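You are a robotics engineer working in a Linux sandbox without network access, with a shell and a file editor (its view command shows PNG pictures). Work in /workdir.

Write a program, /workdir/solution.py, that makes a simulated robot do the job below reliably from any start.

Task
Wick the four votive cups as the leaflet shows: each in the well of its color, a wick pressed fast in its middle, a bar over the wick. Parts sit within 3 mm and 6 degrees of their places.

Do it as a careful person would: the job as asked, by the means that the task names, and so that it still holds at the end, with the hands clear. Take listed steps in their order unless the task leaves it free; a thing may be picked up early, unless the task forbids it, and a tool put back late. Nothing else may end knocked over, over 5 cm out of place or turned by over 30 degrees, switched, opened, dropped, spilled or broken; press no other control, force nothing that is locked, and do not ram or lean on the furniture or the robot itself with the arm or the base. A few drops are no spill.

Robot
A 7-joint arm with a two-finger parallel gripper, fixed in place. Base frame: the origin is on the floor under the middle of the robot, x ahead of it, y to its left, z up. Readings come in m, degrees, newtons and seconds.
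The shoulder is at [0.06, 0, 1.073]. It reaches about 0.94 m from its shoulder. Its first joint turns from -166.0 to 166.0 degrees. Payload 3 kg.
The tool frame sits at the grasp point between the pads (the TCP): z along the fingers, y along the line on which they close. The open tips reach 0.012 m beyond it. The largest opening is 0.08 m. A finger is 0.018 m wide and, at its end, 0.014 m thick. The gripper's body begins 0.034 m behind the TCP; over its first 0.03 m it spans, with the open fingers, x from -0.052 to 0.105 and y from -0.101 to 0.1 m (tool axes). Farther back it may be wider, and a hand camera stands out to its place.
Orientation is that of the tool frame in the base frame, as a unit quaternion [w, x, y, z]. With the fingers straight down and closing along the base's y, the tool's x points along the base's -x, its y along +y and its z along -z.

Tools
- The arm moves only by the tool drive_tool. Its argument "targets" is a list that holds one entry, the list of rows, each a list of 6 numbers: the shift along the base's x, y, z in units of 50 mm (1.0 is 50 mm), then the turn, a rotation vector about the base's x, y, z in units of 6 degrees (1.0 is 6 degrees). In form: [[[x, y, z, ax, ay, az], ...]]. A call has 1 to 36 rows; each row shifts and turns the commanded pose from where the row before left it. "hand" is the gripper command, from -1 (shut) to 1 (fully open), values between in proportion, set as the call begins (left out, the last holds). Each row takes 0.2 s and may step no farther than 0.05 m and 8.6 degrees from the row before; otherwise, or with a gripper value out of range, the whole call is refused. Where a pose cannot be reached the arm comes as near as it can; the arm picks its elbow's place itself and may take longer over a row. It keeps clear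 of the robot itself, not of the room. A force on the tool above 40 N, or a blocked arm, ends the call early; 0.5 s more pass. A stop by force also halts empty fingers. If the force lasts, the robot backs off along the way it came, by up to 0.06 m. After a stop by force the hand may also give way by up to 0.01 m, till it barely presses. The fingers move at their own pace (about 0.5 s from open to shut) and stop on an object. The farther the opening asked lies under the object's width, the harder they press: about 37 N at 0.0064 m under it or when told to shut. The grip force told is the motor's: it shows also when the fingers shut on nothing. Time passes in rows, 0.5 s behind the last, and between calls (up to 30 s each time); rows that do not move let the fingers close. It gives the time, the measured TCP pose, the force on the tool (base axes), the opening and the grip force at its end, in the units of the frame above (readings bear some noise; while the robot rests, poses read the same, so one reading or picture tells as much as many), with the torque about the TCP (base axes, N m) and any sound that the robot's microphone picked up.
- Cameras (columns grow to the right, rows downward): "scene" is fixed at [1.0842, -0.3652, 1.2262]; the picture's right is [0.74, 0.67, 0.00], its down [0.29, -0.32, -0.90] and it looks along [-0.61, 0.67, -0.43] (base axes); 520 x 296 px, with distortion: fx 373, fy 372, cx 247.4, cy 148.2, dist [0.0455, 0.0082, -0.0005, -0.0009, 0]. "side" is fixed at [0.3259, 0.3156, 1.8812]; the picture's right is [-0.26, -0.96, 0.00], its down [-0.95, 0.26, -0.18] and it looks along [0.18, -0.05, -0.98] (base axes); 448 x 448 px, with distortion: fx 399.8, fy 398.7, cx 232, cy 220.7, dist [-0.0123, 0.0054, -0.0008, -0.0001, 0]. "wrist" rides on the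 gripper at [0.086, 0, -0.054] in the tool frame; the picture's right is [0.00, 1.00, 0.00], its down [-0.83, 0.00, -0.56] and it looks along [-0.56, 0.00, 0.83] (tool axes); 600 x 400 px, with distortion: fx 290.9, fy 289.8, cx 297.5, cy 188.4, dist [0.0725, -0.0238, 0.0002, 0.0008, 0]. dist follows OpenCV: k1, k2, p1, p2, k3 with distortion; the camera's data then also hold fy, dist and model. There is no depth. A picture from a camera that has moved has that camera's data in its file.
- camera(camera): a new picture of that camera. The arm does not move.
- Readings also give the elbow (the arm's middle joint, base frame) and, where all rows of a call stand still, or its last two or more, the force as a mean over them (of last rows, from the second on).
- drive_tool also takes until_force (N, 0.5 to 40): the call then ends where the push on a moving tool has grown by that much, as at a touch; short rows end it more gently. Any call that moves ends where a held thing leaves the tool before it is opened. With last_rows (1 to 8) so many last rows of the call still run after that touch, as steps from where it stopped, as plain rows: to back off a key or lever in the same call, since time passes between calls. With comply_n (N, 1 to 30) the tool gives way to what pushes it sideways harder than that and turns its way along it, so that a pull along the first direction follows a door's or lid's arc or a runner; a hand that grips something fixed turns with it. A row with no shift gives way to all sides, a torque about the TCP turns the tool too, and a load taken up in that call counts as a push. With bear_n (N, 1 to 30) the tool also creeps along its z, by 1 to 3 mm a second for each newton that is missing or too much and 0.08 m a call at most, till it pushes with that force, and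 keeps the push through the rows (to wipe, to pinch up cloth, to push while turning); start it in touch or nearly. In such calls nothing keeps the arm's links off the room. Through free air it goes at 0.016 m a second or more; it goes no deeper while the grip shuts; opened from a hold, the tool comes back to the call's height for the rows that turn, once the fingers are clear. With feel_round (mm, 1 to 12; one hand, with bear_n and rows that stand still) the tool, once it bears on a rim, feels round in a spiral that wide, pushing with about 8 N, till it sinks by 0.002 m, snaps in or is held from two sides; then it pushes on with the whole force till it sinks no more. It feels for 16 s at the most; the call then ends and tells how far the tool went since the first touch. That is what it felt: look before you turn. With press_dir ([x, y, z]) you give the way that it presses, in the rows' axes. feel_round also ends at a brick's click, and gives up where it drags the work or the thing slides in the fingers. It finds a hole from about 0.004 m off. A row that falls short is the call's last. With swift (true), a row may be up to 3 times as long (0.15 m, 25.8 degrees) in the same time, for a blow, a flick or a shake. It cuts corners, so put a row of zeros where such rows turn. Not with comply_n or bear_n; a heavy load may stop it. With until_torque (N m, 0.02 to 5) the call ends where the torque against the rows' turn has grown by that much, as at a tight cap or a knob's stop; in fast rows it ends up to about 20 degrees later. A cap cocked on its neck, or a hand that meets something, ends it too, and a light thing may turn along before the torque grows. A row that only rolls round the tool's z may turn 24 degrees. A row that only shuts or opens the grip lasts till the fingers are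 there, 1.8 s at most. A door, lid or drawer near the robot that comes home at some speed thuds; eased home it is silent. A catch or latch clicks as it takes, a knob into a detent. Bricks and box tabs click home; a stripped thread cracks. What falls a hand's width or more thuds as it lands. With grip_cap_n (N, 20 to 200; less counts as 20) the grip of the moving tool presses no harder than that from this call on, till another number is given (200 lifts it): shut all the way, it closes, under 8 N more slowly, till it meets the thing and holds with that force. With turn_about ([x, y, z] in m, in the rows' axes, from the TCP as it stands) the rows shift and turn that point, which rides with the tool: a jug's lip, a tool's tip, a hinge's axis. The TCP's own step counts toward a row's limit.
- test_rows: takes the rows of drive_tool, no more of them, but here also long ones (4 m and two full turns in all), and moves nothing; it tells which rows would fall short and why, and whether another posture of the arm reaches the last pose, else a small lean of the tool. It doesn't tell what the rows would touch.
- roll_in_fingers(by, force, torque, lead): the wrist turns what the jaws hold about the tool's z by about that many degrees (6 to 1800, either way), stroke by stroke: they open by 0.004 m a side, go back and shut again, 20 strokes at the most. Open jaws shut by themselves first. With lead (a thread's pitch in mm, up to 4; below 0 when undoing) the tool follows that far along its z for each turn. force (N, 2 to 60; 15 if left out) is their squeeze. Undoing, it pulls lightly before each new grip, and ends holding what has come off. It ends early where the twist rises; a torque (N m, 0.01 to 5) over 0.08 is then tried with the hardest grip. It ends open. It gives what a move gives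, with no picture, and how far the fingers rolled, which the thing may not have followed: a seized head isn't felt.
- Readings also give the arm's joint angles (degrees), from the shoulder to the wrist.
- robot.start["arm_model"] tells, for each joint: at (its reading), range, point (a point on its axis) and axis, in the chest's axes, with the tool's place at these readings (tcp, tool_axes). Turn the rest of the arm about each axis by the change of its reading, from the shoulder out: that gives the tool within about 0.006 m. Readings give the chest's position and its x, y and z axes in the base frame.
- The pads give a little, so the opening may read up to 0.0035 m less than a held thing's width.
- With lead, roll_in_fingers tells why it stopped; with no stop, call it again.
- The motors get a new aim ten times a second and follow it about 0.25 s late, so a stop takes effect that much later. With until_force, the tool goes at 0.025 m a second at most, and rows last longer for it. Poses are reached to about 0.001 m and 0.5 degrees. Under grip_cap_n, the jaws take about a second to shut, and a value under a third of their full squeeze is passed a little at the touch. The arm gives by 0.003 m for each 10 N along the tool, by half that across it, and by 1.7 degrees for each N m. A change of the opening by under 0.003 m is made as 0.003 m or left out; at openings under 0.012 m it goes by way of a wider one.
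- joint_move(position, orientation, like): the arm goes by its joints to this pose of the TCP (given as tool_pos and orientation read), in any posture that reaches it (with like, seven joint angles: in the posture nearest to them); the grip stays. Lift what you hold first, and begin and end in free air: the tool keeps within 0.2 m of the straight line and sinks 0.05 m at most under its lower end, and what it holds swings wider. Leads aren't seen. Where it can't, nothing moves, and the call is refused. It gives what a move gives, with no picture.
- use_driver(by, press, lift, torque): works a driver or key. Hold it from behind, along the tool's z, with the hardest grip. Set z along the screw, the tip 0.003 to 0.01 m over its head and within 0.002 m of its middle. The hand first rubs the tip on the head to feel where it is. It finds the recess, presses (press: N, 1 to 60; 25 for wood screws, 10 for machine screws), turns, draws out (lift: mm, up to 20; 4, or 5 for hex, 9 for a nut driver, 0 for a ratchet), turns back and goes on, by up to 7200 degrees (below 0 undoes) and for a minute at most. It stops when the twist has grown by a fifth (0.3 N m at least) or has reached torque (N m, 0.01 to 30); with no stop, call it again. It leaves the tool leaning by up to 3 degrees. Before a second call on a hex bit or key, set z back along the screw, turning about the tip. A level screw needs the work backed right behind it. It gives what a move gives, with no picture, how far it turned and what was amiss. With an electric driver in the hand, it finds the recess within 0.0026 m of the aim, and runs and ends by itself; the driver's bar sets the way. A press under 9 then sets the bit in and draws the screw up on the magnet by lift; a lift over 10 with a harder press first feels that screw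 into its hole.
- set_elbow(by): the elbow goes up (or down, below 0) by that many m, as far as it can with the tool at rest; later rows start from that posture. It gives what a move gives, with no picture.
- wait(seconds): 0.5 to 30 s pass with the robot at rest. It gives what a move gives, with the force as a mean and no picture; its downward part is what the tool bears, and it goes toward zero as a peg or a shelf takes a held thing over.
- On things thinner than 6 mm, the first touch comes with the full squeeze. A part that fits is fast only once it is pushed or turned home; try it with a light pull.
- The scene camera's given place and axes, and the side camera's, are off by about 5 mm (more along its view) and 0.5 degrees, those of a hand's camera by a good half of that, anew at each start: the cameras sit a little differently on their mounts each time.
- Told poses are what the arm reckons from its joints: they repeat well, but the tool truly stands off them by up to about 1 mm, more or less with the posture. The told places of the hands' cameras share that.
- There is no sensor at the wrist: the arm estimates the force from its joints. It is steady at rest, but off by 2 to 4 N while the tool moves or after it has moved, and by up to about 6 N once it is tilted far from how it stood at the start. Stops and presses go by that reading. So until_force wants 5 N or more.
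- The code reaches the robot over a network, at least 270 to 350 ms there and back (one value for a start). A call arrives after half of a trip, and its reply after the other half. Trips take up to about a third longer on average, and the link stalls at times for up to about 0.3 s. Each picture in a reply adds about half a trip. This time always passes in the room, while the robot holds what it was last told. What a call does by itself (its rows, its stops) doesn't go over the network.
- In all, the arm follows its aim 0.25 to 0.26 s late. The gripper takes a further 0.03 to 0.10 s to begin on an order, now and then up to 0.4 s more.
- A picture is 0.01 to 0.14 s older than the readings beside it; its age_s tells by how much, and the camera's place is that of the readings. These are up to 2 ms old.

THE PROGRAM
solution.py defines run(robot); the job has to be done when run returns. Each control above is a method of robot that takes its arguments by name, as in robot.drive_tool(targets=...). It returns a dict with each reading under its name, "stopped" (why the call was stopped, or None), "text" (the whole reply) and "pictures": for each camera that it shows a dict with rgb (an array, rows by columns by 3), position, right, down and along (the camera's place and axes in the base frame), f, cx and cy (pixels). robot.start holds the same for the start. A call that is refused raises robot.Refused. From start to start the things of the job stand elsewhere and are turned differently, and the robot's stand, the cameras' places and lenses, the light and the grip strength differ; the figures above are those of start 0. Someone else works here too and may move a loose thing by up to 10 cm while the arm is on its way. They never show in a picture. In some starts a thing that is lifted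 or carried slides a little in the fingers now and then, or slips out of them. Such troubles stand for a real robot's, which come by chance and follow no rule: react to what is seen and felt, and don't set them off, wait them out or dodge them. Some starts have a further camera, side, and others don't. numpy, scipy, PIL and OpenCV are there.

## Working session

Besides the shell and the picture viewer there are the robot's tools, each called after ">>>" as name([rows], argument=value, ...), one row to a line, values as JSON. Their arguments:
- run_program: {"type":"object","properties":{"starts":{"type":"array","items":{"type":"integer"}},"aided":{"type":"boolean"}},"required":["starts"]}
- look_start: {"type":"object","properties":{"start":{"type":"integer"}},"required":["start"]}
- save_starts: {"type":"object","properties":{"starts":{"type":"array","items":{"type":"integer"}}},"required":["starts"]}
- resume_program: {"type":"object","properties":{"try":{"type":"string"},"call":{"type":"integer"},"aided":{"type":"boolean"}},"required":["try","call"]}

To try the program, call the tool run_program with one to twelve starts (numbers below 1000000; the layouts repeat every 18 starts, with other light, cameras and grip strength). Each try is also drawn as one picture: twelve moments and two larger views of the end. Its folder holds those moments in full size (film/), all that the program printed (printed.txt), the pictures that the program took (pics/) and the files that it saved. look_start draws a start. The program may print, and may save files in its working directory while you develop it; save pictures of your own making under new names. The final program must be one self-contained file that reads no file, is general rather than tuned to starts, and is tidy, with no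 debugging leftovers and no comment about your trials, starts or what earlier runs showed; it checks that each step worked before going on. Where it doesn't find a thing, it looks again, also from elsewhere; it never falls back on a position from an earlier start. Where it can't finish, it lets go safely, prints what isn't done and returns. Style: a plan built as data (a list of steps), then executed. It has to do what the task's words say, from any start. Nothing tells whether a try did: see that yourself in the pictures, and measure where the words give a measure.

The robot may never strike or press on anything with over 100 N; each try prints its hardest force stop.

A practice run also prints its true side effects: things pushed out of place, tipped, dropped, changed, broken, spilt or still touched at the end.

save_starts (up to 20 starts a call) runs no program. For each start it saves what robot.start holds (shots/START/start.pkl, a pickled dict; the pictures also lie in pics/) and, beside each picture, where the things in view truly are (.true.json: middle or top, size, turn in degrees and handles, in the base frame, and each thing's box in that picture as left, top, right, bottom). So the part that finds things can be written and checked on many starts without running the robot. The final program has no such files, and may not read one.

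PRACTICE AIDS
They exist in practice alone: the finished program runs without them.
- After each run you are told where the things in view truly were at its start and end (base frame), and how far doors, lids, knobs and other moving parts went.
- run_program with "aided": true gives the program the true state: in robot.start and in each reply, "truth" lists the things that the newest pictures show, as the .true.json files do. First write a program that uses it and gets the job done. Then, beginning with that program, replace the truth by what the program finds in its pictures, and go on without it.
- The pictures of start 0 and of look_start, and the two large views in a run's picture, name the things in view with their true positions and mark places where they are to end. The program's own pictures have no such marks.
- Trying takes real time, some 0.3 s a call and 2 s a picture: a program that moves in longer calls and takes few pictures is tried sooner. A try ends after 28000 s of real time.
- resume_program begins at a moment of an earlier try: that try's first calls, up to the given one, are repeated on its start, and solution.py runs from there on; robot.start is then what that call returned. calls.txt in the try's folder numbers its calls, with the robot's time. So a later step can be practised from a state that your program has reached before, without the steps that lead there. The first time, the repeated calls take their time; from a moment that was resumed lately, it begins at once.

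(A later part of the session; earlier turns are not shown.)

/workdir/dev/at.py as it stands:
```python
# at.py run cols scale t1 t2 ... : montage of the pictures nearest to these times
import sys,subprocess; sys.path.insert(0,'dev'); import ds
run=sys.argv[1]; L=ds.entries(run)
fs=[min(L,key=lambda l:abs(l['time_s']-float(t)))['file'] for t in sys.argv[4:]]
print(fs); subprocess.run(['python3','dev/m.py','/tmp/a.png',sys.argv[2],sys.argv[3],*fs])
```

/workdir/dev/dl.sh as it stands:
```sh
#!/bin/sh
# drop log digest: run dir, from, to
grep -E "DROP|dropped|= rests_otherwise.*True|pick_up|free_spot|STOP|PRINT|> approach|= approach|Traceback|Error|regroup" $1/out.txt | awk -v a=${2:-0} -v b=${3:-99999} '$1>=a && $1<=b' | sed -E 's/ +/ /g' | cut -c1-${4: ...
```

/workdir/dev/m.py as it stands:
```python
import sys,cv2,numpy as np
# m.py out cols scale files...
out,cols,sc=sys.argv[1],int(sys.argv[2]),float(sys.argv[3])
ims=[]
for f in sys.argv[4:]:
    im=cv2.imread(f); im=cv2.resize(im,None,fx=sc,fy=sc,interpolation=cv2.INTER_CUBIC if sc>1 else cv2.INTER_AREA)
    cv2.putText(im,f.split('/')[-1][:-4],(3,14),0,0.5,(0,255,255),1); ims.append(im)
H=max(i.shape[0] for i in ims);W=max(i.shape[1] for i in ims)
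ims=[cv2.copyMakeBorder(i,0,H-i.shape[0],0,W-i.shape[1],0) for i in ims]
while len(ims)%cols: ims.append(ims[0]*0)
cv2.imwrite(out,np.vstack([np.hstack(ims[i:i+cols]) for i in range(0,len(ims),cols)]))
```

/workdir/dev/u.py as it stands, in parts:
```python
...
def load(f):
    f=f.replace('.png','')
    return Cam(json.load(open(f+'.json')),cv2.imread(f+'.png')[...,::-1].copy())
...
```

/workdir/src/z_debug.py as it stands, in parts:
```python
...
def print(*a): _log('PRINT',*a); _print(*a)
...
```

```bash
cd /workdir && dev/dl.sh runs/044_start122 140 700 190
```

```text
 141.7 #67 = pick_up <cup green [0.1266 0.5016 0.792 0. ] l0 s0.94 m0> <g 75+0 t0+0 h(0, 0, -0.012) w0.056> -> True
 149.1 #70 STOP None ['heard: thud'] [0.1571, 0.5145, 0.9296] [-0.2, -0.5, -1.0] 0.0797 [61.3, 42.2, 17.3, 82.2, 4.0, 110.5, 18.0]
 149.1 #70 DROP topple cup [ 0.1571 0.5145 0.9296 61.6866 -55.6008]
 151.2 #71 PRINT green cup: the cup slipped out of the fingers
 155.6 #74 > approach <cup green [0.13 0.4635 0.792 0. ] l0 s0.87 m0> <g 75+0 t0+0 h(0, 0, -0.012) w0.056>
 170.8 #83 = pick_up <cup green [0.1296 0.4637 0.792 0. ] l0 s0.87 m0> <g 75+0 t0+0 h(0, 0, -0.012) w0.056> -> True
 194.4 #96 > approach <cup blue [-0.1139 0.6219 0.792 0. ] l0 s0.94 m0> <g 105+0 t0+0 h(0, 0, -0.012) w0.056>
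 212.1 #105 = pick_up <cup blue [-0.1149 0.6221 0.792 0. ] l0 s0.94 m0> <g 105+0 t0+0 h(0, 0, -0.012) w0.056> -> True
 222.3 #108 STOP None ['heard: thud'] [0.2479, 0.4742, 0.8954] [-1.2, 0.2, -0.6] 0.08 [59.2, 9.9, 9.1, 135.4, -2.7, 34.9, 74.9]
 222.3 #108 DROP plate cup [ 0.2479 0.4742 0.8954 -4.4713 0. ]
 224.2 #109 PRINT blue cup: the cup slipped out of the fingers
 231.1 #113 dropped cup blue + <cup blue [ 0.1513 0.4431 0.7677 271.576 ] l90 s0.63 m0>err [ 0.3 -0.2 -39.3] tilt 90
 236.2 #115 dropped cup blue + <cup blue [ 0.2033 0.4466 0.7677 91.222 ] l90 s0.75 m0>err [ 0.3 2.1 -39.3] tilt 90
 241.0 #117 dropped cup blue +
 245.7 #119 dropped cup blue +
 251.5 #121 dropped cup blue + <cup blue [ 0.1515 0.444 0.7677 271.7328] l90 s0.78 m0>err [ 0.4 0.8 -39.4] tilt 90
 251.5 #121 > approach <cup blue [ 0.1515 0.444 0.7677 271.7328] l90 s0.78 m0> <g 90+0 t24-86 h(0, 0.003, -0.016) w0.056>
 271.6 #130 = pick_up <cup blue [ 0.1522 0.4444 0.7677 270.1627] l90 s0.80 m0> <g 90+0 t24-86 h(0, 0.003, -0.016) w0.056> -> True
 271.6 #130 = free_spot -> ([ 0.1385 0.5056 0.7781 122.8799 -62. ],<cup blue [ 0.1398 0.5037 0.792 392.8799] l0 s0.90 m0>)
 288.8 #135 > approach <cup blue [ 0.1398 0.5037 0.792 392.8799] l0 s0.90 m0> <g 45+0 t0+0 h(0, 0, -0.012) w0.056>
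 305.6 #144 = pick_up <cup blue [ 0.1384 0.5066 0.792 360. ] l0 s0.90 m0> <g 45+0 t0+0 h(0, 0, -0.012) w0.056> -> True
 326.7 #155 > approach <cup red [-0.0593 0.3712 0.792 0. ] l0 s0.91 m0> <g 105+0 t0+0 h(0, 0, -0.012) w0.056>
 338.8 #160 > approach <cup red [-0.0593 0.3712 0.792 0. ] l0 s0.92 m0> <g 105+0 t0+0 h(0, 0, -0.012) w0.056>
 340.9 #162 > approach <cup red [0.0208 0.3906 0.792 0. ] l0 s0.91 m0> <g 90+0 t0+0 h(0, 0, -0.012) w0.056>
 356.3 #171 = pick_up <cup red [0.0211 0.3914 0.792 0. ] l0 s0.91 m0> <g 90+0 t0+0 h(0, 0, -0.012) w0.056> -> True
 377.1 #183 STOP stopped in row 9: the force on the tool changed by as much as was asked; the commanded pose now lies on the row's line, as far along as the tool got [] [0.3154, 0.3795, 0.79
 387.2 #189 > approach <wick [0.48 0.5606 0.74 0. ] l0 s0.92 m0> <g 45+0 t0+0 h(0, 0, 0.067) w0.0024>
 403.1 #198 = pick_up <wick [0.4801 0.5606 0.74 0. ] l0 s0.92 m0> <g 45+0 t0+0 h(0, 0, 0.067) w0.0024> -> True
 421.3 #207 > approach <wick [0.5196 0.6003 0.74 0. ] l0 s0.93 m0> <g 60+0 t0+0 h(0, 0, 0.067) w0.0024>
 437.3 #216 = pick_up <wick [0.5193 0.6004 0.74 0. ] l0 s0.93 m0> <g 60+0 t0+0 h(0, 0, 0.067) w0.0024> -> True
 442.3 #218 STOP None ['heard: thud'] [0.4586, 0.5912, 0.9152] [-0.8, -0.7, -0.5] 0.08 [41.2, 39.8, 18.8, 85.8, -14.4, 56.5, 23.0]
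 442.3 #218 DROP topple wick [ 0.4586 0.5912 0.9152 40.8573 0.2548]
 444.1 #219 PRINT wick in the green cup: the wick slipped out of the fingers
 449.4 #223 > approach <wick [0.4596 0.5911 0.74 0. ] l0 s0.79 m0> <g 60+0 t0+0 h(0, 0, 0.067) w0.0024>
 464.7 #232 = pick_up <wick [0.4588 0.5913 0.74 0. ] l0 s0.89 m0> <g 60+0 t0+0 h(0, 0, 0.067) w0.0024> -> True
 483.1 #241 > approach <wick [0.7174 0.4553 0.74 0. ] l0 s0.84 m0> <g 30+0 t10+0 h(0, 0, 0.067) w0.0024>
 499.2 #250 = pick_up <wick [0.7181 0.4555 0.74 0. ] l0 s0.91 m0> <g 30+0 t10+0 h(0, 0, 0.067) w0.0024> -> True
 499.2 #250 = free_spot -> ([ 0.5131 0.5595 0.807 16.3112 10. ],<wick [ 0.5131 0.5595 0.74 -13.6888] l0 s0.90 m0>)
 508.2 #252 STOP stopped in row 8: the force on the tool changed by as much as was asked; the commanded pose now lies on the row's line, as far along as the tool got [] [0.5132, 0.5596, 0.81
 512.3 #254 > approach <wick [ 0.5131 0.5595 0.74 -13.6888] l0 s0.90 m0> <g 60+0 t0+0 h(0, 0, 0.067) w0.0024>
 527.0 #263 = pick_up <wick [0.5137 0.5593 0.74 0. ] l0 s0.91 m0> <g 60+0 t0+0 h(0, 0, 0.067) w0.0024> -> True
 535.8 #266 DROP plate wick [ 0.375 0.4632 0.9156 -4.2425 -0.3479]
 537.7 #267 PRINT wick in the blue cup: the wick slipped out of the fingers
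 543.8 #271 dropped wick None + <wick [ 0.3829 0.4649 0.7498 92.5944] l97 s0.96 m0>err [-0.9 0.6 17.2] tilt 96
 543.8 #271 > approach <wick [0.6076 0.6943 0.74 0. ] l0 s0.80 m0> <g 60+0 t38+0 h(0, 0, 0.067) w0.0024>
 563.0 #280 = pick_up <wick [0.6074 0.695 0.74 0. ] l0 s0.86 m0> <g 60+0 t38+0 h(0, 0, 0.067) w0.0024> -> True
 563.0 #280 = free_spot -> ([ 0.1398 0.5037 0.807 29.2216 38. ],<wick [ 0.1398 0.5037 0.74 -30.7784] l0 s0.90 m0>)
 573.2 #282 STOP None ["out of reach, approached as far as the arm can: row 4 (row 4: the arm would meet the robot's body; short by 0.011 m and 0.0 degrees)"] [0.1395, 0.5049, 0.8735] [-0.7,
 579.4 #284 = regroup -> None
 584.6 #285 STOP None ["out of reach, approached as far as the arm can: row 17 (row 17: the arm would meet the robot's body; short by 0.011 m and 0.0 degrees)"] [0.1401, 0.5038, 0.8722] [-1.
 590.7 #287 = regroup -> None
 590.7 #287 PRINT wick in the blue cup: the arm does not get where it should
 590.7 #287 = free_spot -> ([ 0.1398 0.5037 0.807 29.2216 38. ],<wick [ 0.1398 0.5037 0.74 -30.7784] l0 s0.90 m0>)
 595.9 #288 STOP None ["out of reach, approached as far as the arm can: row 17 (row 17: the arm would meet the robot's body; short by 0.011 m and 0.0 degrees)"] [0.1403, 0.5034, 0.8719] [-0.
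 602.0 #290 = regroup -> None
 607.2 #291 STOP None ["out of reach, approached as far as the arm can: row 17 (row 17: the arm would meet the robot's body; short by 0.011 m and 0.0 degrees)"] [0.1399, 0.5033, 0.8733] [0.7
 613.4 #293 = regroup -> None
 613.4 #293 PRINT wick in the blue cup: the arm does not get where it should
 613.4 #293 = free_spot -> ([ 0.1398 0.5037 0.807 29.2216 38. ],<wick [ 0.1398 0.5037 0.74 -30.7784] l0 s0.90 m0>)
 618.0 #294 STOP None ["out of reach, approached as far as the arm can: row 17 (row 17: the arm would meet the robot's body; short by 0.008 m and 0.0 degrees)"] [0.1393, 0.5039, 0.868] [-0.6
 624.2 #296 = regroup -> None
 629.6 #297 STOP None ["out of reach, approached as far as the arm can: row 17 (row 17: the arm would meet the robot's body; short by 0.01 m and 0.0 degrees)"] [0.14, 0.5041, 0.8715] [-0.2, 
 635.7 #299 = regroup -> None
 635.7 #299 PRINT wick in the blue cup: the arm does not get where it should
 635.7 #299 = free_spot -> ([ 0.1398 0.5037 0.807 29.2216 38. ],<wick [ 0.1398 0.5037 0.74 -30.7784] l0 s0.90 m0>)
 640.9 #300 STOP None ["out of reach, approached as far as the arm can: row 17 (row 17: the arm would meet the robot's body; short by 0.011 m and 0.0 degrees)"] [0.1402, 0.5041, 0.8704] [-0.
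 647.0 #302 = regroup -> None
 652.1 #303 STOP None ["out of reach, approached as far as the arm can: row 17 (row 17: the arm would meet the robot's body; short by 0.01 m and 0.0 degrees)"] [0.1393, 0.5035, 0.8692] [0.1,
 658.2 #305 = regroup -> None
 658.2 #305 PRINT wick in the red cup: the arm does not get where it should
 658.2 #305 = free_spot -> ([ 0.1398 0.5037 0.807 29.2216 38. ],<wick [ 0.1398 0.5037 0.74 -30.7784] l0 s0.90 m0>)
 663.4 #306 STOP None ["out of reach, approached as far as the arm can: row 17 (row 17: the arm would meet the robot's body; short by 0.011 m and 0.0 degrees)"] [0.139, 0.5042, 0.8706] [-1.6
 669.5 #308 = regroup -> None
 674.5 #309 STOP None ["out of reach, approached as far as the arm can: row 17 (row 17: the arm would meet the robot's body; short by 0.01 m and 0.0 degrees)"] [0.14, 0.5043, 0.8691] [-0.5, 
 680.6 #311 = regroup -> None
 680.6 #311 PRINT wick in the red cup: the arm does not get where it should
 680.6 #311 = free_spot -> ([ 0.1398 0.5037 0.807 29.2216 38. ],<wick [ 0.1398 0.5037 0.74 -30.7784] l0 s0.90 m0>)
 685.8 #312 STOP None ["out of reach, approached as far as the arm can: row 17 (row 17: the arm would meet the robot's body; short by 0.011 m and 0.0 degrees)"] [0.1394, 0.5043, 0.8708] [-0.
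 691.9 #314 = regroup -> None
 697.1 #315 STOP None ["out of reach, approached as far as the arm can: row 17 (row 17: the arm would meet the robot's body; short by 0.011 m and 0.0 degrees)"] [0.1396, 0.504, 0.8734] [-1.3
```

```bash
cd /workdir && dev/dl.sh runs/044_start131 170 940 200 | grep -v "pick_up" | awk '!/dropped wick/ || c++<6' ; python3 dev/at.py runs/044_start131 2 1 470 480 900 930
```

```text
 179.0 #89 STOP None ['heard: thud'] [0.1092, 0.6377, 0.896] [-0.3, 1.2, -0.4] 0.0795 [69.7, 28.9, 17.1, 106.8, -11.1, 45.8, -12.0]
 179.0 #89 DROP plate cup [ 0.1092 0.6377 0.896 104.542 0.2719]
 180.8 #90 PRINT blue cup: the cup slipped out of the fingers
 186.1 #94 > approach <cup blue [0.0811 0.6532 0.792 0. ] l0 s0.93 m0> <g 90+0 t0+0 h(0, 0, -0.012) w0.056>
 211.8 #109 STOP stopped in row 9: the force on the tool changed by as much as was asked; the commanded pose now lies on the row's line, as far along as the tool got [] [0.1271, 0.5664, 0.7923] [0.3, 
 217.6 #113 > approach <cup red [-0.0842 0.5433 0.792 0. ] l0 s0.92 m0> <g 105+0 t0+0 h(0, 0, -0.012) w0.056>
 246.8 #129 STOP stopped in row 9: the force on the tool changed by as much as was asked; the commanded pose now lies on the row's line, as far along as the tool got [] [0.0436, 0.5441, 0.7918] [0.9, 
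 252.9 #133 > approach <wick [0.3093 0.7221 0.74 0. ] l0 s0.90 m0> <g 75+0 t0+0 h(0, 0, 0.067) w0.0024>
 282.4 #150 > approach <wick [0.4556 0.6563 0.74 0. ] l0 s0.90 m0> <g 15+0 t0+0 h(0, 0, 0.067) w0.0024>
 305.9 #162 STOP None ['heard: thud'] [0.456, 0.6572, 0.9151] [-0.2, -0.9, -2.6] 0.08 [93.3, 47.2, -39.4, 95.2, -39.9, 18.2, 92.0]
 305.9 #162 DROP topple wick [ 0.456 0.6572 0.9151 15.3703 49.273 ]
 307.8 #163 PRINT wick in the green cup: the wick slipped out of the fingers
 314.2 #167 dropped wick None + <wick [ 0.5049 0.654 0.7498 293.3714] l97 s0.95 m0>err [-0.2 0.3 17.2] tilt 96 <wick [ 0.7121 0.6213 0.7498 322.9769] l97 s0.74 m0>err [218.7 -47.4 17.2] tilt 96 <wick 
 314.2 #167 > approach <wick [0.4078 0.6804 0.74 0. ] l0 s0.93 m0> <g 105+0 t0+0 h(0, 0, 0.067) w0.0024>
 350.4 #184 > approach <wick [0.4078 0.6418 0.74 0. ] l0 s0.91 m0> <g 150+0 t0+0 h(0, 0, 0.067) w0.0024>
 376.1 #196 DROP plate wick [ 0.1369 0.5317 0.9156 104.9534 -0.2305]
 378.0 #197 PRINT wick in the blue cup: the wick slipped out of the fingers
 384.0 #201 dropped wick None + <wick [ 0.8916 0.5194 0.7498 363.0238] l97 s0.75 m0>err [ 422.5 -156.7 17.2] tilt 96 <wick [ 0.8113 0.4403 0.7497 323.6367] l97 s0.72 m0>err [ 318.2 -228.6 17.1] tilt 9
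 384.0 #201 > approach <wick [ 0.7121 0.6213 0.7498 322.9769] l97 s0.74 m0> <g 90+0 t18-97 h(0, 0, 0.058) w0.0024>
 406.4 #211 > approach <wick [ 0.7114 0.6227 0.7498 321.4314] l97 s0.80 m0> <g 90+0 t18-97 h(0, 0, 0.058) w0.0024>
 420.9 #219 > approach <wick [ 0.8113 0.4403 0.7497 323.6367] l97 s0.72 m0> <g 90+0 t18-97 h(0, 0, 0.058) w0.0024>
 425.1 #221 > approach <wick [ 0.7079 0.6286 0.7498 321.0304] l97 s0.80 m0> <g 270+0 t-36+81 h(0, 0, 0.058) w0.0024>
 434.5 #223 > approach <wick [ 0.5049 0.654 0.7498 293.3714] l97 s0.95 m0> <g 90+0 t6-81 h(0, 0, 0.045) w0.0024>
 457.3 #233 = free_spot -> ([ -0.0949 0.5489 0.7865 192.5484 -75. ],<wick [ -0.0875 0.5506 0.74 462.5484] l0 s0.90 m0>)
 476.2 #238 > approach <wick [ -0.0875 0.5506 0.74 462.5484] l0 s0.90 m0> <g 0+0 t0+0 h(0, 0, 0.067) w0.0024>
 514.2 #257 PRINT wick in the red cup: there is no wick that the hand can get at
 516.5 #258 PRINT wick in the red cup: there is no wick that the hand can get at
 516.5 #258 PRINT wick in the red cup: there is no wick that the hand can get at
 516.5 #258 PRINT wick in the red cup: there is no wick that the hand can get at
 516.5 #258 > approach <bar [ 0.5187 0.4597 0.754 110. ] l0 s0.94 m0> <g 0+0 t0+0 h(0, 0, 0.0055) w0.016>
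 560.6 #283 > approach <bar [ 0.4154 0.5016 0.754 90. ] l0 s0.94 m0> <g 0+0 t0+0 h(0, 0, 0.0055) w0.016>
 584.1 #296 STOP None ['heard: thud'] [0.4144, 0.5007, 0.9005] [0.1, 2.0, 2.8] 0.0798 [42.2, 60.0, 28.2, 54.9, -24.9, 115.3, -31.1]
 584.1 #296 DROP topple bar [ 0.4144 0.5007 0.9005 89.429 -42.4975]
 585.9 #297 PRINT bar on the green cup: the bar slipped out of the fingers
 592.4 #301 > approach <bar [ 0.4673 0.5541 0.754 114. ] l0 s0.94 m0> <g 0+0 t0+0 h(0, 0, 0.0055) w0.016>
 637.3 #327 > approach <bar [ 0.3746 0.4627 0.754 126. ] l0 s0.85 m0> <g 0+0 t0+0 h(0, 0, 0.0055) w0.016>
 641.2 #329 = rests_otherwise <bar [ 0.374 0.4633 0.7399 305.0178] l180 s0.85 m0> -> True
 641.2 #329 > approach <bar [ 0.374 0.4633 0.7399 305.0178] l180 s0.85 m0> <g 90+0 t12-66 h(0, 0.004, -0.016) w0.074>
 659.5 #338 = free_spot -> ([ 0.4433 0.463 0.7671 -29.6176 -54. ],<bar [ 0.4315 0.4697 0.748 240.3824] l90 s0.90 m0>)
 676.2 #343 > approach <bar [ 0.4315 0.4697 0.748 240.3824] l90 s0.90 m0> <g 90+0 t18-66 h(0, 0.013, -0.001) w0.074>
 692.9 #352 = free_spot -> ([ 0.421 0.4809 0.7609 -28.6045 -48. ],<bar [ 0.4127 0.4854 0.754 241.3955] l0 s0.90 m0>)
 707.1 #356 > approach <bar [ 0.4127 0.4854 0.754 241.3955] l0 s0.90 m0> <g 180+0 t0+0 h(0, 0, 0.0055) w0.016>
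 733.3 #368 DROP plate bar [ 0.1417 0.5144 0.8852 104.9535 0.3214]
 735.2 #369 PRINT bar on the blue cup: the bar slipped out of the fingers
 740.9 #373 dropped bar None + <bar [0.273 0.7935 0.748 0.0824] l90 s0.72 m0>err [-20. 190.5 -65. ] tilt 0 <bar [ 0.6754 0.5711 0.74 47.4865] l180 s0.62 m0>err [ 202.4 -192.9 -7. ] tilt 0 <bar [ 0.336
 747.2 #375 dropped bar None + <bar [ 0.7928 0.8371 0.748 48.8516] l90 s0.85 m0>err [314.5 77.7 -6. ] tilt 0 <bar [ 0.7704 0.3666 0.74 138.2188] l180 s0.61 m0>err [ 297.4 -397.4 -7. ] tilt 0
 747.2 #375 > approach <bar [0.273 0.7935 0.748 0.0824] l90 s0.72 m0> <g 90+0 t12-66 h(0, 0.013, -0.001) w0.074>
 760.3 #380 > approach <bar [0.2731 0.7946 0.748 0.0633] l90 s0.80 m0> <g 90+0 t12-66 h(0, 0.013, -0.001) w0.074>
 768.9 #385 > approach <bar [0.2729 0.7945 0.748 0.1124] l90 s0.80 m0> <g 90+0 t12-66 h(0, 0.013, -0.001) w0.074>
 777.4 #390 > approach <bar [ 0.2743 0.7944 0.748 -0.0298] l90 s0.80 m0> <g 90+0 t12-66 h(0, 0.013, -0.001) w0.074>
 786.0 #395 > approach <bar [0.2726 0.7947 0.748 0.0144] l90 s0.80 m0> <g 90+0 t12-66 h(0, 0.013, -0.001) w0.074>
 794.5 #400 > approach <bar [0.2722 0.7942 0.748 0.1826] l90 s0.80 m0> <g 90+0 t12-66 h(0, 0.013, -0.001) w0.074>
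 803.1 #405 > approach <bar [0.273 0.7942 0.748 0.4008] l90 s0.80 m0> <g 90+0 t12-66 h(0, 0.013, -0.001) w0.074>
 811.8 #410 > approach <bar [0.2725 0.7946 0.748 0.2995] l90 s0.80 m0> <g 90+0 t12-66 h(0, 0.013, -0.001) w0.074>
 826.1 #418 > approach <bar [0.2708 0.7983 0.748 2.4857] l90 s0.80 m0> <g 90+0 t18-66 h(0, 0.013, -0.001) w0.074>
 829.4 #420 > approach <bar [ 0.4723 0.7639 0.754 126. ] l0 s0.94 m0> <g 180-50 t-38+0 h(0.012, 0, 0.0055) w0.016>
 852.9 #430 = free_spot -> ([ 0.4093 0.629 0.7595 -27.0431 -38. ],<bar [ 0.42 0.6235 0.754 152.9569] l0 s0.90 m0>)
 878.3 #436 > approach <bar [ 0.42 0.6235 0.754 152.9569] l0 s0.90 m0> <g 0+0 t0+0 h(0, 0, 0.0055) w0.016>
 926.4 #462 STOP stopped in row 16: the force on the tool changed by as much as was asked; the commanded pose now lies on the row's line, as far along as the tool got [] [0.1276, 0.5667, 0.8181] [0.4,
 936.3 #468 PRINT Not done: wick in the red cup, bar on the red cup
['runs/044_start131/pics/278_wrist.png', 'runs/044_start131/pics/278_wrist.png', 'runs/044_start131/pics/494_wrist.png', 'runs/044_start131/pics/516_wrist.png']
```

View /tmp/a.png

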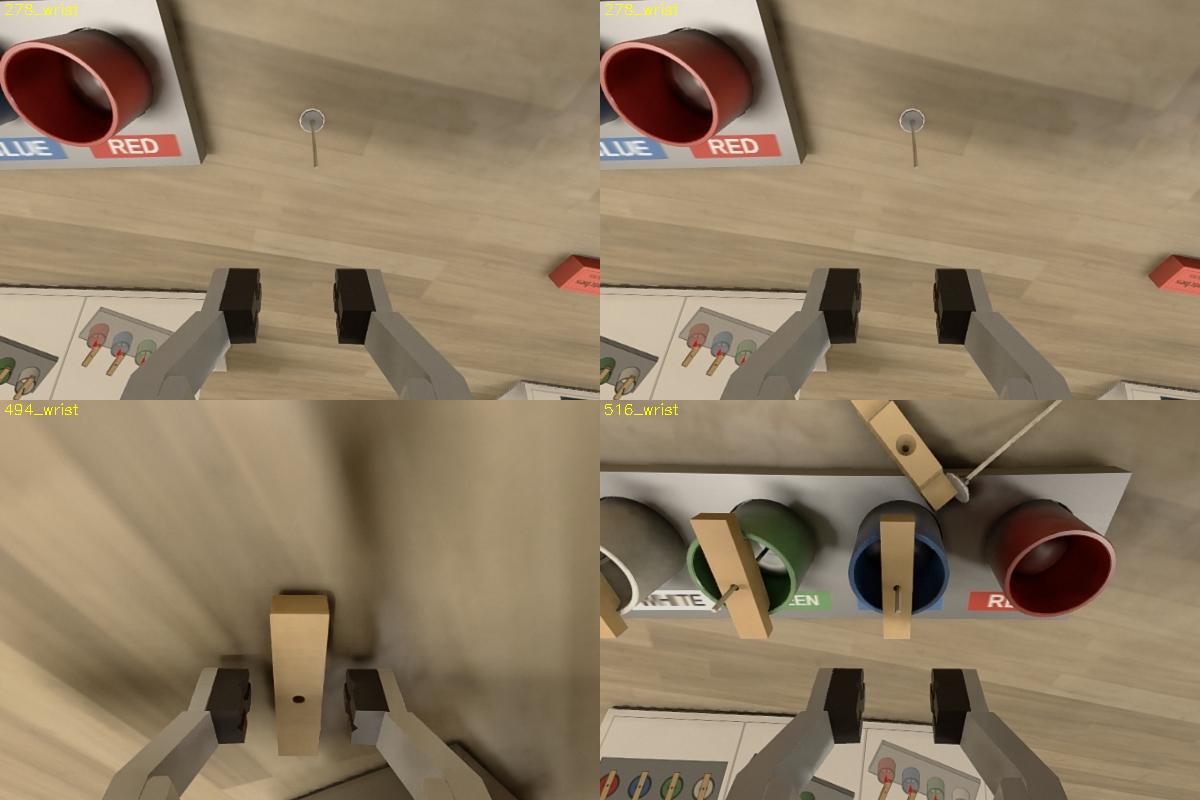

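```bash
cd /workdir && cat > dev/t23.py <<'E'
import glob,re
for f in sorted(glob.glob('runs/*/out.txt')):
    L=open(f).read().split('\n')
    for i,l in enumerate(L):
        if 'slipped out' in l and not any('DROP' in x for x in L[i-3:i]):
            t=float(l.split()[0]); 
            prev=[x for x in L[:i] if ('pick_up' in x or '< approach' in x or '< take' in x)][-1:]
            st=[x for x in L[max(i-4,0):i] if 'STOP' in x][-1:]
            m=re.findall(r'\[(-?\d\.\d+), (-?\d\.\d+), (\d\.\d+)\]',st[0]) if st else []
            ap=[x for x in L[:i] if '> approach' in x or '> take' in x][-1:]
            print(f.split('/')[1],t,l.split('PRINT')[1][:42],'| since',round(t-float(prev[0].split()[0]),1) if prev else None,'| at',m[:1],'| from',re.sub(' +',' ',ap[0].split('approach')[-1])[:40] if ap else '', '|', (st[0].split('STOP')[1][:50] if st else ''))
E
python3 dev/t23.py; ls runs | wc -l
```

```text
037_start77 194.7  red cup: the cup slipped out of the finge | since 2.0 | at [('-0.0283', '0.5466', '0.9258')] | from  <cup red [-0.0864 0.5433 0.792 0. ] s0. |  stopped in row 7: the held thing left the tool; t
037_start85 499.8  wick in the red cup: the wick slipped out | since 1.9 | at [('0.7302', '0.2516', '0.9253')] | from  <wick [0.7384 0.2217 0.74 0. ] s0.89 m0 |  stopped in row 6: the held thing left the tool; t
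038_start83 625.2  bar on the green cup: the bar slipped out | since 3.8 | at [('0.4747', '0.6578', '0.7792')] | from  <bar [ 0.4741 0.6578 0.754 118. ] s0.92 |  stopped in row 3: the held thing left the tool; t
038_start84 529.8  wick in the red cup: the wick slipped out | since 1.7 | at [('0.3133', '0.6593', '0.9239')] | from  <wick [0.317 0.6604 0.74 0. ] s0.91 m0> |  stopped in row 5: the held thing left the tool; t
116Traceback (most recent call last):
  File "/workdir/dev/t23.py", line 6, in <module>
    t=float(l.split()[0]);
ValueError: could not convert string to float: 'raise'
```

```bash
cd /workdir && sed -i "s/if 'slipped out' in l and/if 'PRINT' in l and 'slipped out' in l and/" dev/t23.py; python3 dev/t23.py | cut -c1-190; grep -c "held thing left" runs/*/out.txt | grep -v ":0" | tr '\n' ' '; grep -h "held thing left" runs/*/out.txt | sed -E 's/ +/ /g' | cut -c1-260 | head -3
```

```text
037_start77 194.7  red cup: the cup slipped out of the finge | since 2.0 | at [('-0.0283', '0.5466', '0.9258')] | from  <cup red [-0.0864 0.5433 0.792 0. ] s0. |  stopped in row 7: the held 
037_start85 499.8  wick in the red cup: the wick slipped out | since 1.9 | at [('0.7302', '0.2516', '0.9253')] | from  <wick [0.7384 0.2217 0.74 0. ] s0.89 m0 |  stopped in row 6: the held t
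038_start83 625.2  bar on the green cup: the bar slipped out | since 3.8 | at [('0.4747', '0.6578', '0.7792')] | from  <bar [ 0.4741 0.6578 0.754 118. ] s0.92 |  stopped in row 3: the held t
038_start84 529.8  wick in the red cup: the wick slipped out | since 1.7 | at [('0.3133', '0.6593', '0.9239')] | from  <wick [0.317 0.6604 0.74 0. ] s0.91 m0> |  stopped in row 5: the held t
038_start88 476.2  bar on the green cup: the bar slipped out | since 2.2 | at [('0.3241', '0.4538', '0.9249')] | from  <bar [ 0.3397 0.4301 0.754 116. ] s0.91 |  stopped in row 6: the held t
040_start74 150.6  drop the bar slipped out of the fingers | since 2.7 | at [('0.5446', '0.2693', '0.9252')] | from  <bar [ 0.5174 0.1279 0.754 28. ] s0.92  |  stopped in row 10: the held th
040_start75 516.4  retop the cup slipped out of the fingers | since 1.6 | at [('0.2277', '0.7529', '0.8841')] | from  <cup blue [0.2279 0.7522 0.792 0. ] s0. |  stopped in row 4: the held th
042_start110 166.1  red cup: the cup slipped out of the finge | since 1.6 | at [('0.107', '0.7369', '0.8632')] | from  <cup red [0.1083 0.7377 0.792 0. ] s0.9 |  stopped in row 5: the held t
042_start112 580.2  bar on the green cup: the bar slipped out | since 5.3 | at [('0.2668', '0.6173', '0.8762')] | from  <bar [ 0.5422 0.4042 0.754 94. ] s0.89  |  stopped in row 23: the held
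042_start116 514.8  wick in the blue cup: the wick slipped ou | since 5.7 | at [] | from  <wick [0.2557 0.7793 0.74 0. ] s0.82 m0 | 
042_start117 392.1  wick in the blue cup: the wick slipped ou | since 4.4 | at [('0.4102', '0.4557', '0.9148')] | from  <wick [0.5415 0.3029 0.74 0. ] s0.94 m0 |  stopped in row 19: the held
043_start123 145.5  green cup: the cup slipped out of the fin | since 2.0 | at [('-0.2018', '0.565', '0.8861')] | from  <cup green [-0.203 0.565 0.792 0. ] l0  |  stopped in row 7: the held 
044_start122 796.8  bar on the white cup: the wick slipped ou | since 233.8 | at [('0.1392', '0.5018', '0.9562')] | from  <wick [0.6076 0.6943 0.74 0. ] l0 s0.80 |  stopped in row 9: the hel
runs/037_start77/out.txt:1 runs/037_start85/out.txt:1 runs/038_start83/out.txt:1 runs/038_start84/out.txt:2 runs/038_start88/out.txt:1 runs/039_start74/out.txt:1 runs/039_start80/out.txt:1 runs/040_start74/out.txt:1 runs/040_start75/out.txt:1 runs/040_start84/out.txt:1 runs/041_start82/out.txt:1 runs/041_start92/out.txt:1 runs/042_start110/out.txt:1 runs/042_start112/out.txt:1 runs/042_start117/out.txt:1 runs/043_start123/out.txt:1 runs/044_start122/out.txt:1  194.7 #103 STOP stopped in row 7: the held thing left the tool; the commanded pose is now the measured one ['heard: thud', 'stopped in row 7: the held thing left the tool; the commanded pose is now the measured one'] [-0.0283, 0.5466, 0.9258] [-0.4, 1.3, -2.1
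 499.8 #264 STOP stopped in row 6: the held thing left the tool; the commanded pose is now the measured one ['stopped in row 6: the held thing left the tool; the commanded pose is now the measured one'] [0.7302, 0.2516, 0.9253] [0.6, -1.9, 0.2] 0.0 [31.0, 38.9
 625.2 #364 STOP stopped in row 3: the held thing left the tool; the commanded pose is now the measured one ['stopped in row 3: the held thing left the tool; the commanded pose is now the measured one'] [0.4747, 0.6578, 0.7792] [2.6, 0.0, 0.4] 0.0 [43.3, 69.5,
```

```bash
cd /workdir && cat > dev/t24.py <<'E'
import json,glob,numpy as np
for f in sorted(glob.glob('runs/0[34]*/log.json')):
    try: L=json.load(open(f))
    except Exception: continue
    last={}
    for l in L:
        for t in l.get('truth') or []:
            k=t.get('id') or t['name']
            if 'cup' not in t['name'] and 'plate' not in t['name']: continue
            c=np.array(t['centre'])
            if k in last:
                c0,l0=last[k]
                if 0.012<np.linalg.norm(c-c0)<0.11 and abs(c[2]-c0[2])<0.001 and c[2]<0.767 and l0['opening']>0.06 and l['opening']>0.06:
                    print(f.split('/')[1],k[:12],'t',l0['time_s'],l['time_s'],'moved',np.round(np.linalg.norm(c-c0),3),'tcp dist before/after',np.round(np.linalg.norm(np.array(l0['tool_pos'])-c0),2),np.round(np.linalg.norm(np.array(l['tool_pos'])-c0),2))
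            last[k]=(c,l)
E
python3 dev/t24.py | tail -20; sed -n 1,175p src/a_vision.py
```

```text
037_start77 green votive t 100.2 103.1 moved 0.059 tcp dist before/after 0.11 0.05
037_start80 white votive t 64.7 90.8 moved 0.098 tcp dist before/after 0.01 0.15
037_start80 white votive t 199.0 202.0 moved 0.093 tcp dist before/after 0.11 0.05
038_start80 white votive t 62.6 85.9 moved 0.099 tcp dist before/after 0.01 0.15
040_start75 green votive t 209.1 211.9 moved 0.059 tcp dist before/after 0.11 0.05
040_start76 green votive t 207.7 210.9 moved 0.093 tcp dist before/after 0.11 0.05
040_start84 white votive t 53.3 56.2 moved 0.077 tcp dist before/after 0.11 0.05
041_start92 green votive t 52.9 56.0 moved 0.046 tcp dist before/after 0.11 0.05
042_start113 green votive t 88.7 91.4 moved 0.081 tcp dist before/after 0.11 0.05
042_start113 green votive t 106.8 123.8 moved 0.11 tcp dist before/after 0.01 0.16
042_start115 blue votive  t 134.5 154.0 moved 0.088 tcp dist before/after 0.01 0.14
042_start116 white votive t 68.9 93.0 moved 0.099 tcp dist before/after 0.02 0.15
043_start125 blue votive  t 152.0 154.9 moved 0.096 tcp dist before/after 0.11 0.05
043_start127 white votive t 111.0 114.1 moved 0.055 tcp dist before/after 0.11 0.05
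043_start129 white votive t 115.1 118.0 moved 0.052 tcp dist before/after 0.11 0.05
044_start122 red votive c t 333.1 336.1 moved 0.083 tcp dist before/after 0.11 0.05
"""Wick four votive cups: seat each cup in the well of its colour, press a wick fast in it, lay a bar over the wick.

All things are found in the wrist camera's pictures, by matching their outlines. Lengths are in m, angles in degrees.
A pose is [x, y, z, yaw, lean about x, lean about y] of a cup's rim, a wick's foot, a bar's top, the plate's top or the
leaflet's foot. A shape is a pair of arrays: points on an outline and the outline's direction at each of them.
"""
import contextlib
import copy
import functools
import itertools
from dataclasses import dataclass

import cv2
import numpy as np
from scipy.optimize import least_squares
from scipy.spatial import Delaunay
from scipy.spatial.transform import Rotation

# ---------------------------------------------------------------------------------------------------------- dimensions

COLOURS = ("white", "green", "blue", "red")
TABLE = 0.74
PLATE_LENGTH, PLATE_WIDTH, PLATE_TOP = 0.35, 0.11, TABLE + 0.02
SLOTS = (-0.129, -0.043, 0.043, 0.129)
WELL_ASIDE, WELL_RADIUS, WELL_FLOOR = 0.012, 0.0288, PLATE_TOP - 0.008
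LABEL_ASIDE, LABEL_LENGTH, LABEL_WIDTH = -0.0371, 0.0659, 0.0185
CUP_RADIUS, CUP_BORE, CUP_BASE, CUP_HEIGHT, CUP_FLOOR, CUP_FLANK = 0.028, 0.025, 0.026, 0.052, 0.006, 0.0485
WICK_HEIGHT, WICK_WIDTH, TAB_RADIUS = 0.075, 0.0024, 0.01
BAR_LENGTH, BAR_WIDTH, BAR_HEIGHT, BAR_BODY, HOLE_RADIUS = 0.074, 0.016, 0.014, 0.009, 0.002
PLUG_ROOT, PLUG_END, FUNNEL_RADIUS = 0.046, 0.043, 0.005
LEAFLET_WIDTH, LEAFLET_RISE = 0.42, np.array([0, 0.135, 0.265])
SEATED_RIM = WELL_FLOOR + CUP_HEIGHT
ON_TABLE = {"cup": TABLE + CUP_HEIGHT, "wick": TABLE, "bar": TABLE + BAR_HEIGHT}
IN_PLACE = {"cup": SEATED_RIM, "wick": WELL_FLOOR + CUP_FLOOR, "bar": SEATED_RIM + BAR_BODY}
MIDDLE = {"cup": -CUP_HEIGHT / 2, "wick": WICK_HEIGHT / 2, "bar": -BAR_HEIGHT / 2}
RESTING_LEANS = {"cup": (0, 90), "wick": (0, 97), "bar": (0, 90, 180)}

SHOULDER = np.array([0.06, 0, 1.073])
CAMERA_PLACE = np.array([0.0862, 0, -0.0536])
CAMERA_AXES = np.array([[0, 1, 0], [-0.827, 0, -0.5622], [-0.5622, 0, 0.827]]).T
UP = np.array([0, 0, 1.0])


# ------------------------------------------------------------------------------------------------------------ geometry

def unit(angle):
    return np.array([np.cos(np.radians(angle)), np.sin(np.radians(angle)), 0])


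def bearing(vector):
    return float(np.degrees(np.arctan2(vector[1], vector[0])))


def apart(a, b):
    """Level distance between two places."""
    return float(np.hypot(a[0] - b[0], a[1] - b[1]))


def level(vector):
    return np.array([vector[0], vector[1], 0])


def wrap(angle, middle=0.0, period=360):
    return middle + (angle - middle + period / 2) % period - period / 2


def turn(vector):
    return Rotation.from_rotvec(vector, degrees=True).as_matrix()


def pose_at(place, z, yaw=0.0):
    return np.array([place[0], place[1], z, yaw, 0, 0])


def axes_of(pose):
    return turn([0, 0, pose[3]]) @ turn([pose[4], pose[5], 0])


def carry(points, pose):
    return np.asarray(points) @ axes_of(pose).T + pose[:3]


def grid(xs, ys, zs):
    return np.stack(np.meshgrid(xs, ys, zs), -1).reshape(-1, 3)


def arc(radius, count, centre=(0, 0, 0), middle=0, half=180):
    angles = np.radians(middle + half * ((2 * np.arange(count) + 1) / count - 1))
    cos, sin = np.cos(angles), np.sin(angles)
    return np.stack([radius * np.c_[cos, sin, 0 * cos] + centre, np.c_[-sin, cos, 0 * cos]])


def line(start, end, count):
    start, span = np.array(start, float), np.subtract(end, start)
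    share = (np.arange(count)[:, None] + 0.5) / count
    return np.stack([start + share * span, span / np.linalg.norm(span) + 0 * share])


def join(*shapes):
    return np.concatenate(shapes, 1)


def polygon(corners, step):
    return join(*[line(a, b, round(np.linalg.norm(b - a) / step)) for a, b in zip(corners, np.roll(corners, -1, 0))])


def rectangle(length, width, step, centre=(0, 0, 0)):
    corners = np.array([(-1, -1, 0), (1, -1, 0), (1, 1, 0), (-1, 1, 0)])
    return polygon(corners * [length / 2, width / 2, 0] + centre, step)


def posed(shape, pose):
    return np.stack([carry(shape[0], pose), shape[1] @ axes_of(pose).T])


def shifted(shape, offsets):
    """The shape once for each offset."""
    return np.stack(np.broadcast_arrays(shape[0] + offsets[..., None, :], shape[1]))


PLATE_EDGES = join(rectangle(PLATE_LENGTH, PLATE_WIDTH, 0.005),
                   *[arc(WELL_RADIUS, 48, (u, WELL_ASIDE, 0)) for u in SLOTS],
                   *[rectangle(LABEL_LENGTH, LABEL_WIDTH, 0.004, (u, LABEL_ASIDE, 0)) for u in SLOTS])
RIM_EDGES = join(arc(CUP_RADIUS - 0.00015, 72), arc(CUP_BORE, 72))
TAB_EDGE = arc(TAB_RADIUS - 0.0002, 32, (0, 0, 0.001))
ROD = line([0, 0, 0.016], [0, 0, WICK_HEIGHT - 0.002], 32)
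ROD_END = line([0, 0, WICK_HEIGHT - 0.016], [0, 0, WICK_HEIGHT - 0.002], 12)
BAR_TOP = rectangle(BAR_LENGTH, BAR_WIDTH, 0.002)
BAR_PROFILE = np.array([(BAR_LENGTH / 2, BAR_WIDTH / 2, 0), (BAR_LENGTH / 2, BAR_WIDTH / 2, -BAR_BODY),
                        (PLUG_ROOT / 2, BAR_WIDTH / 2, -BAR_BODY), (PLUG_END / 2, BAR_WIDTH / 2, -BAR_HEIGHT)])
BAR_FACES = [join(BAR_TOP, arc(HOLE_RADIUS, 16)),
             polygon(np.r_[BAR_PROFILE, BAR_PROFILE[::-1] * [-1, 1, 1]], 0.002),
             join(rectangle(PLUG_END, BAR_WIDTH, 0.002, -BAR_HEIGHT * UP), arc(FUNNEL_RADIUS, 32, -BAR_HEIGHT * UP),
                  shifted(BAR_TOP[:, np.abs(BAR_TOP[0, :, 0]) > PLUG_ROOT / 2 + 0.003], -BAR_BODY * UP))]
LEAFLET_EDGES = join(line([-LEAFLET_WIDTH / 2, 0, 0], [LEAFLET_WIDTH / 2, 0, 0], 42),
                     *[line([x, 0, 0], [x, 0, 0] + LEAFLET_RISE / 2, 15) for x in (-LEAFLET_WIDTH / 2, LEAFLET_WIDTH / 2)])

SURFACES = {
    "cup": np.concatenate([arc(CUP_RADIUS, 24, (0, 0, z))[0] for z in np.linspace(-CUP_HEIGHT, 0, 4)]),
    "wick": np.r_[grid(0, 0, np.linspace(0, WICK_HEIGHT, 11)), TAB_EDGE[0, ::4]],
    "bar": np.r_[grid(np.linspace(-0.5, 0.5, 13) * BAR_LENGTH, [-BAR_WIDTH / 2, BAR_WIDTH / 2], [-BAR_BODY, 0]),
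                 grid([-PLUG_END / 2, PLUG_END / 2], [-BAR_WIDTH / 2, BAR_WIDTH / 2], -BAR_HEIGHT)],
    "plate": grid(np.linspace(-0.5, 0.5, 36) * PLATE_LENGTH, np.linspace(-0.5, 0.5, 7) * PLATE_WIDTH, 0),
    "leaflet": np.concatenate([grid(np.linspace(-0.5, 0.5, 29) * LEAFLET_WIDTH, 0, 0) + share * LEAFLET_RISE
                               for share in np.linspace(0, 1, 21)]),
}


def resting(kind, place, floor, yaw, lean):
    """The pose of a part that touches a level floor, with its middle over the place."""
    pose = np.array([0, 0, 0, yaw, lean, 0.0])
    pose[:3] = level(place - carry(MIDDLE[kind] * UP, pose)) + (floor - carry(SURFACES[kind], pose)[:, 2].min()) * UP
    return pose


# ------------------------------------------------------------------------------------------------------------ pictures

def sample(image, pixels, border=cv2.BORDER_REPLICATE):
    """The image's values at an array of pixel places."""
    rows = np.ascontiguousarray(pixels, np.float32).reshape(-1, pixels.shape[-2], 2)
    values = cv2.remap(image, rows, None, cv2.INTER_LINEAR, borderMode=border)
    return values.reshape(pixels.shape[:-1] + image.shape[2:])


def slopes(image):
    return cv2.Sobel(image, -1, 1, 0, scale=1 / 8), cv2.Sobel(image, -1, 0, 1, scale=1 / 8)


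class View:
    """A wrist picture with its camera; mount is the camera's shift and turn from where it is told to sit."""

    def __init__(self, picture, mount, opening):
        left, _, right = np.linalg.svd(np.array([picture[key] for key in ("right", "down", "along")]).T)
        self.told_axes, self.told_place = left @ right, np.array(picture["position"], float)
        self.tool_axes = self.told_axes @ CAMERA_AXES.T
```

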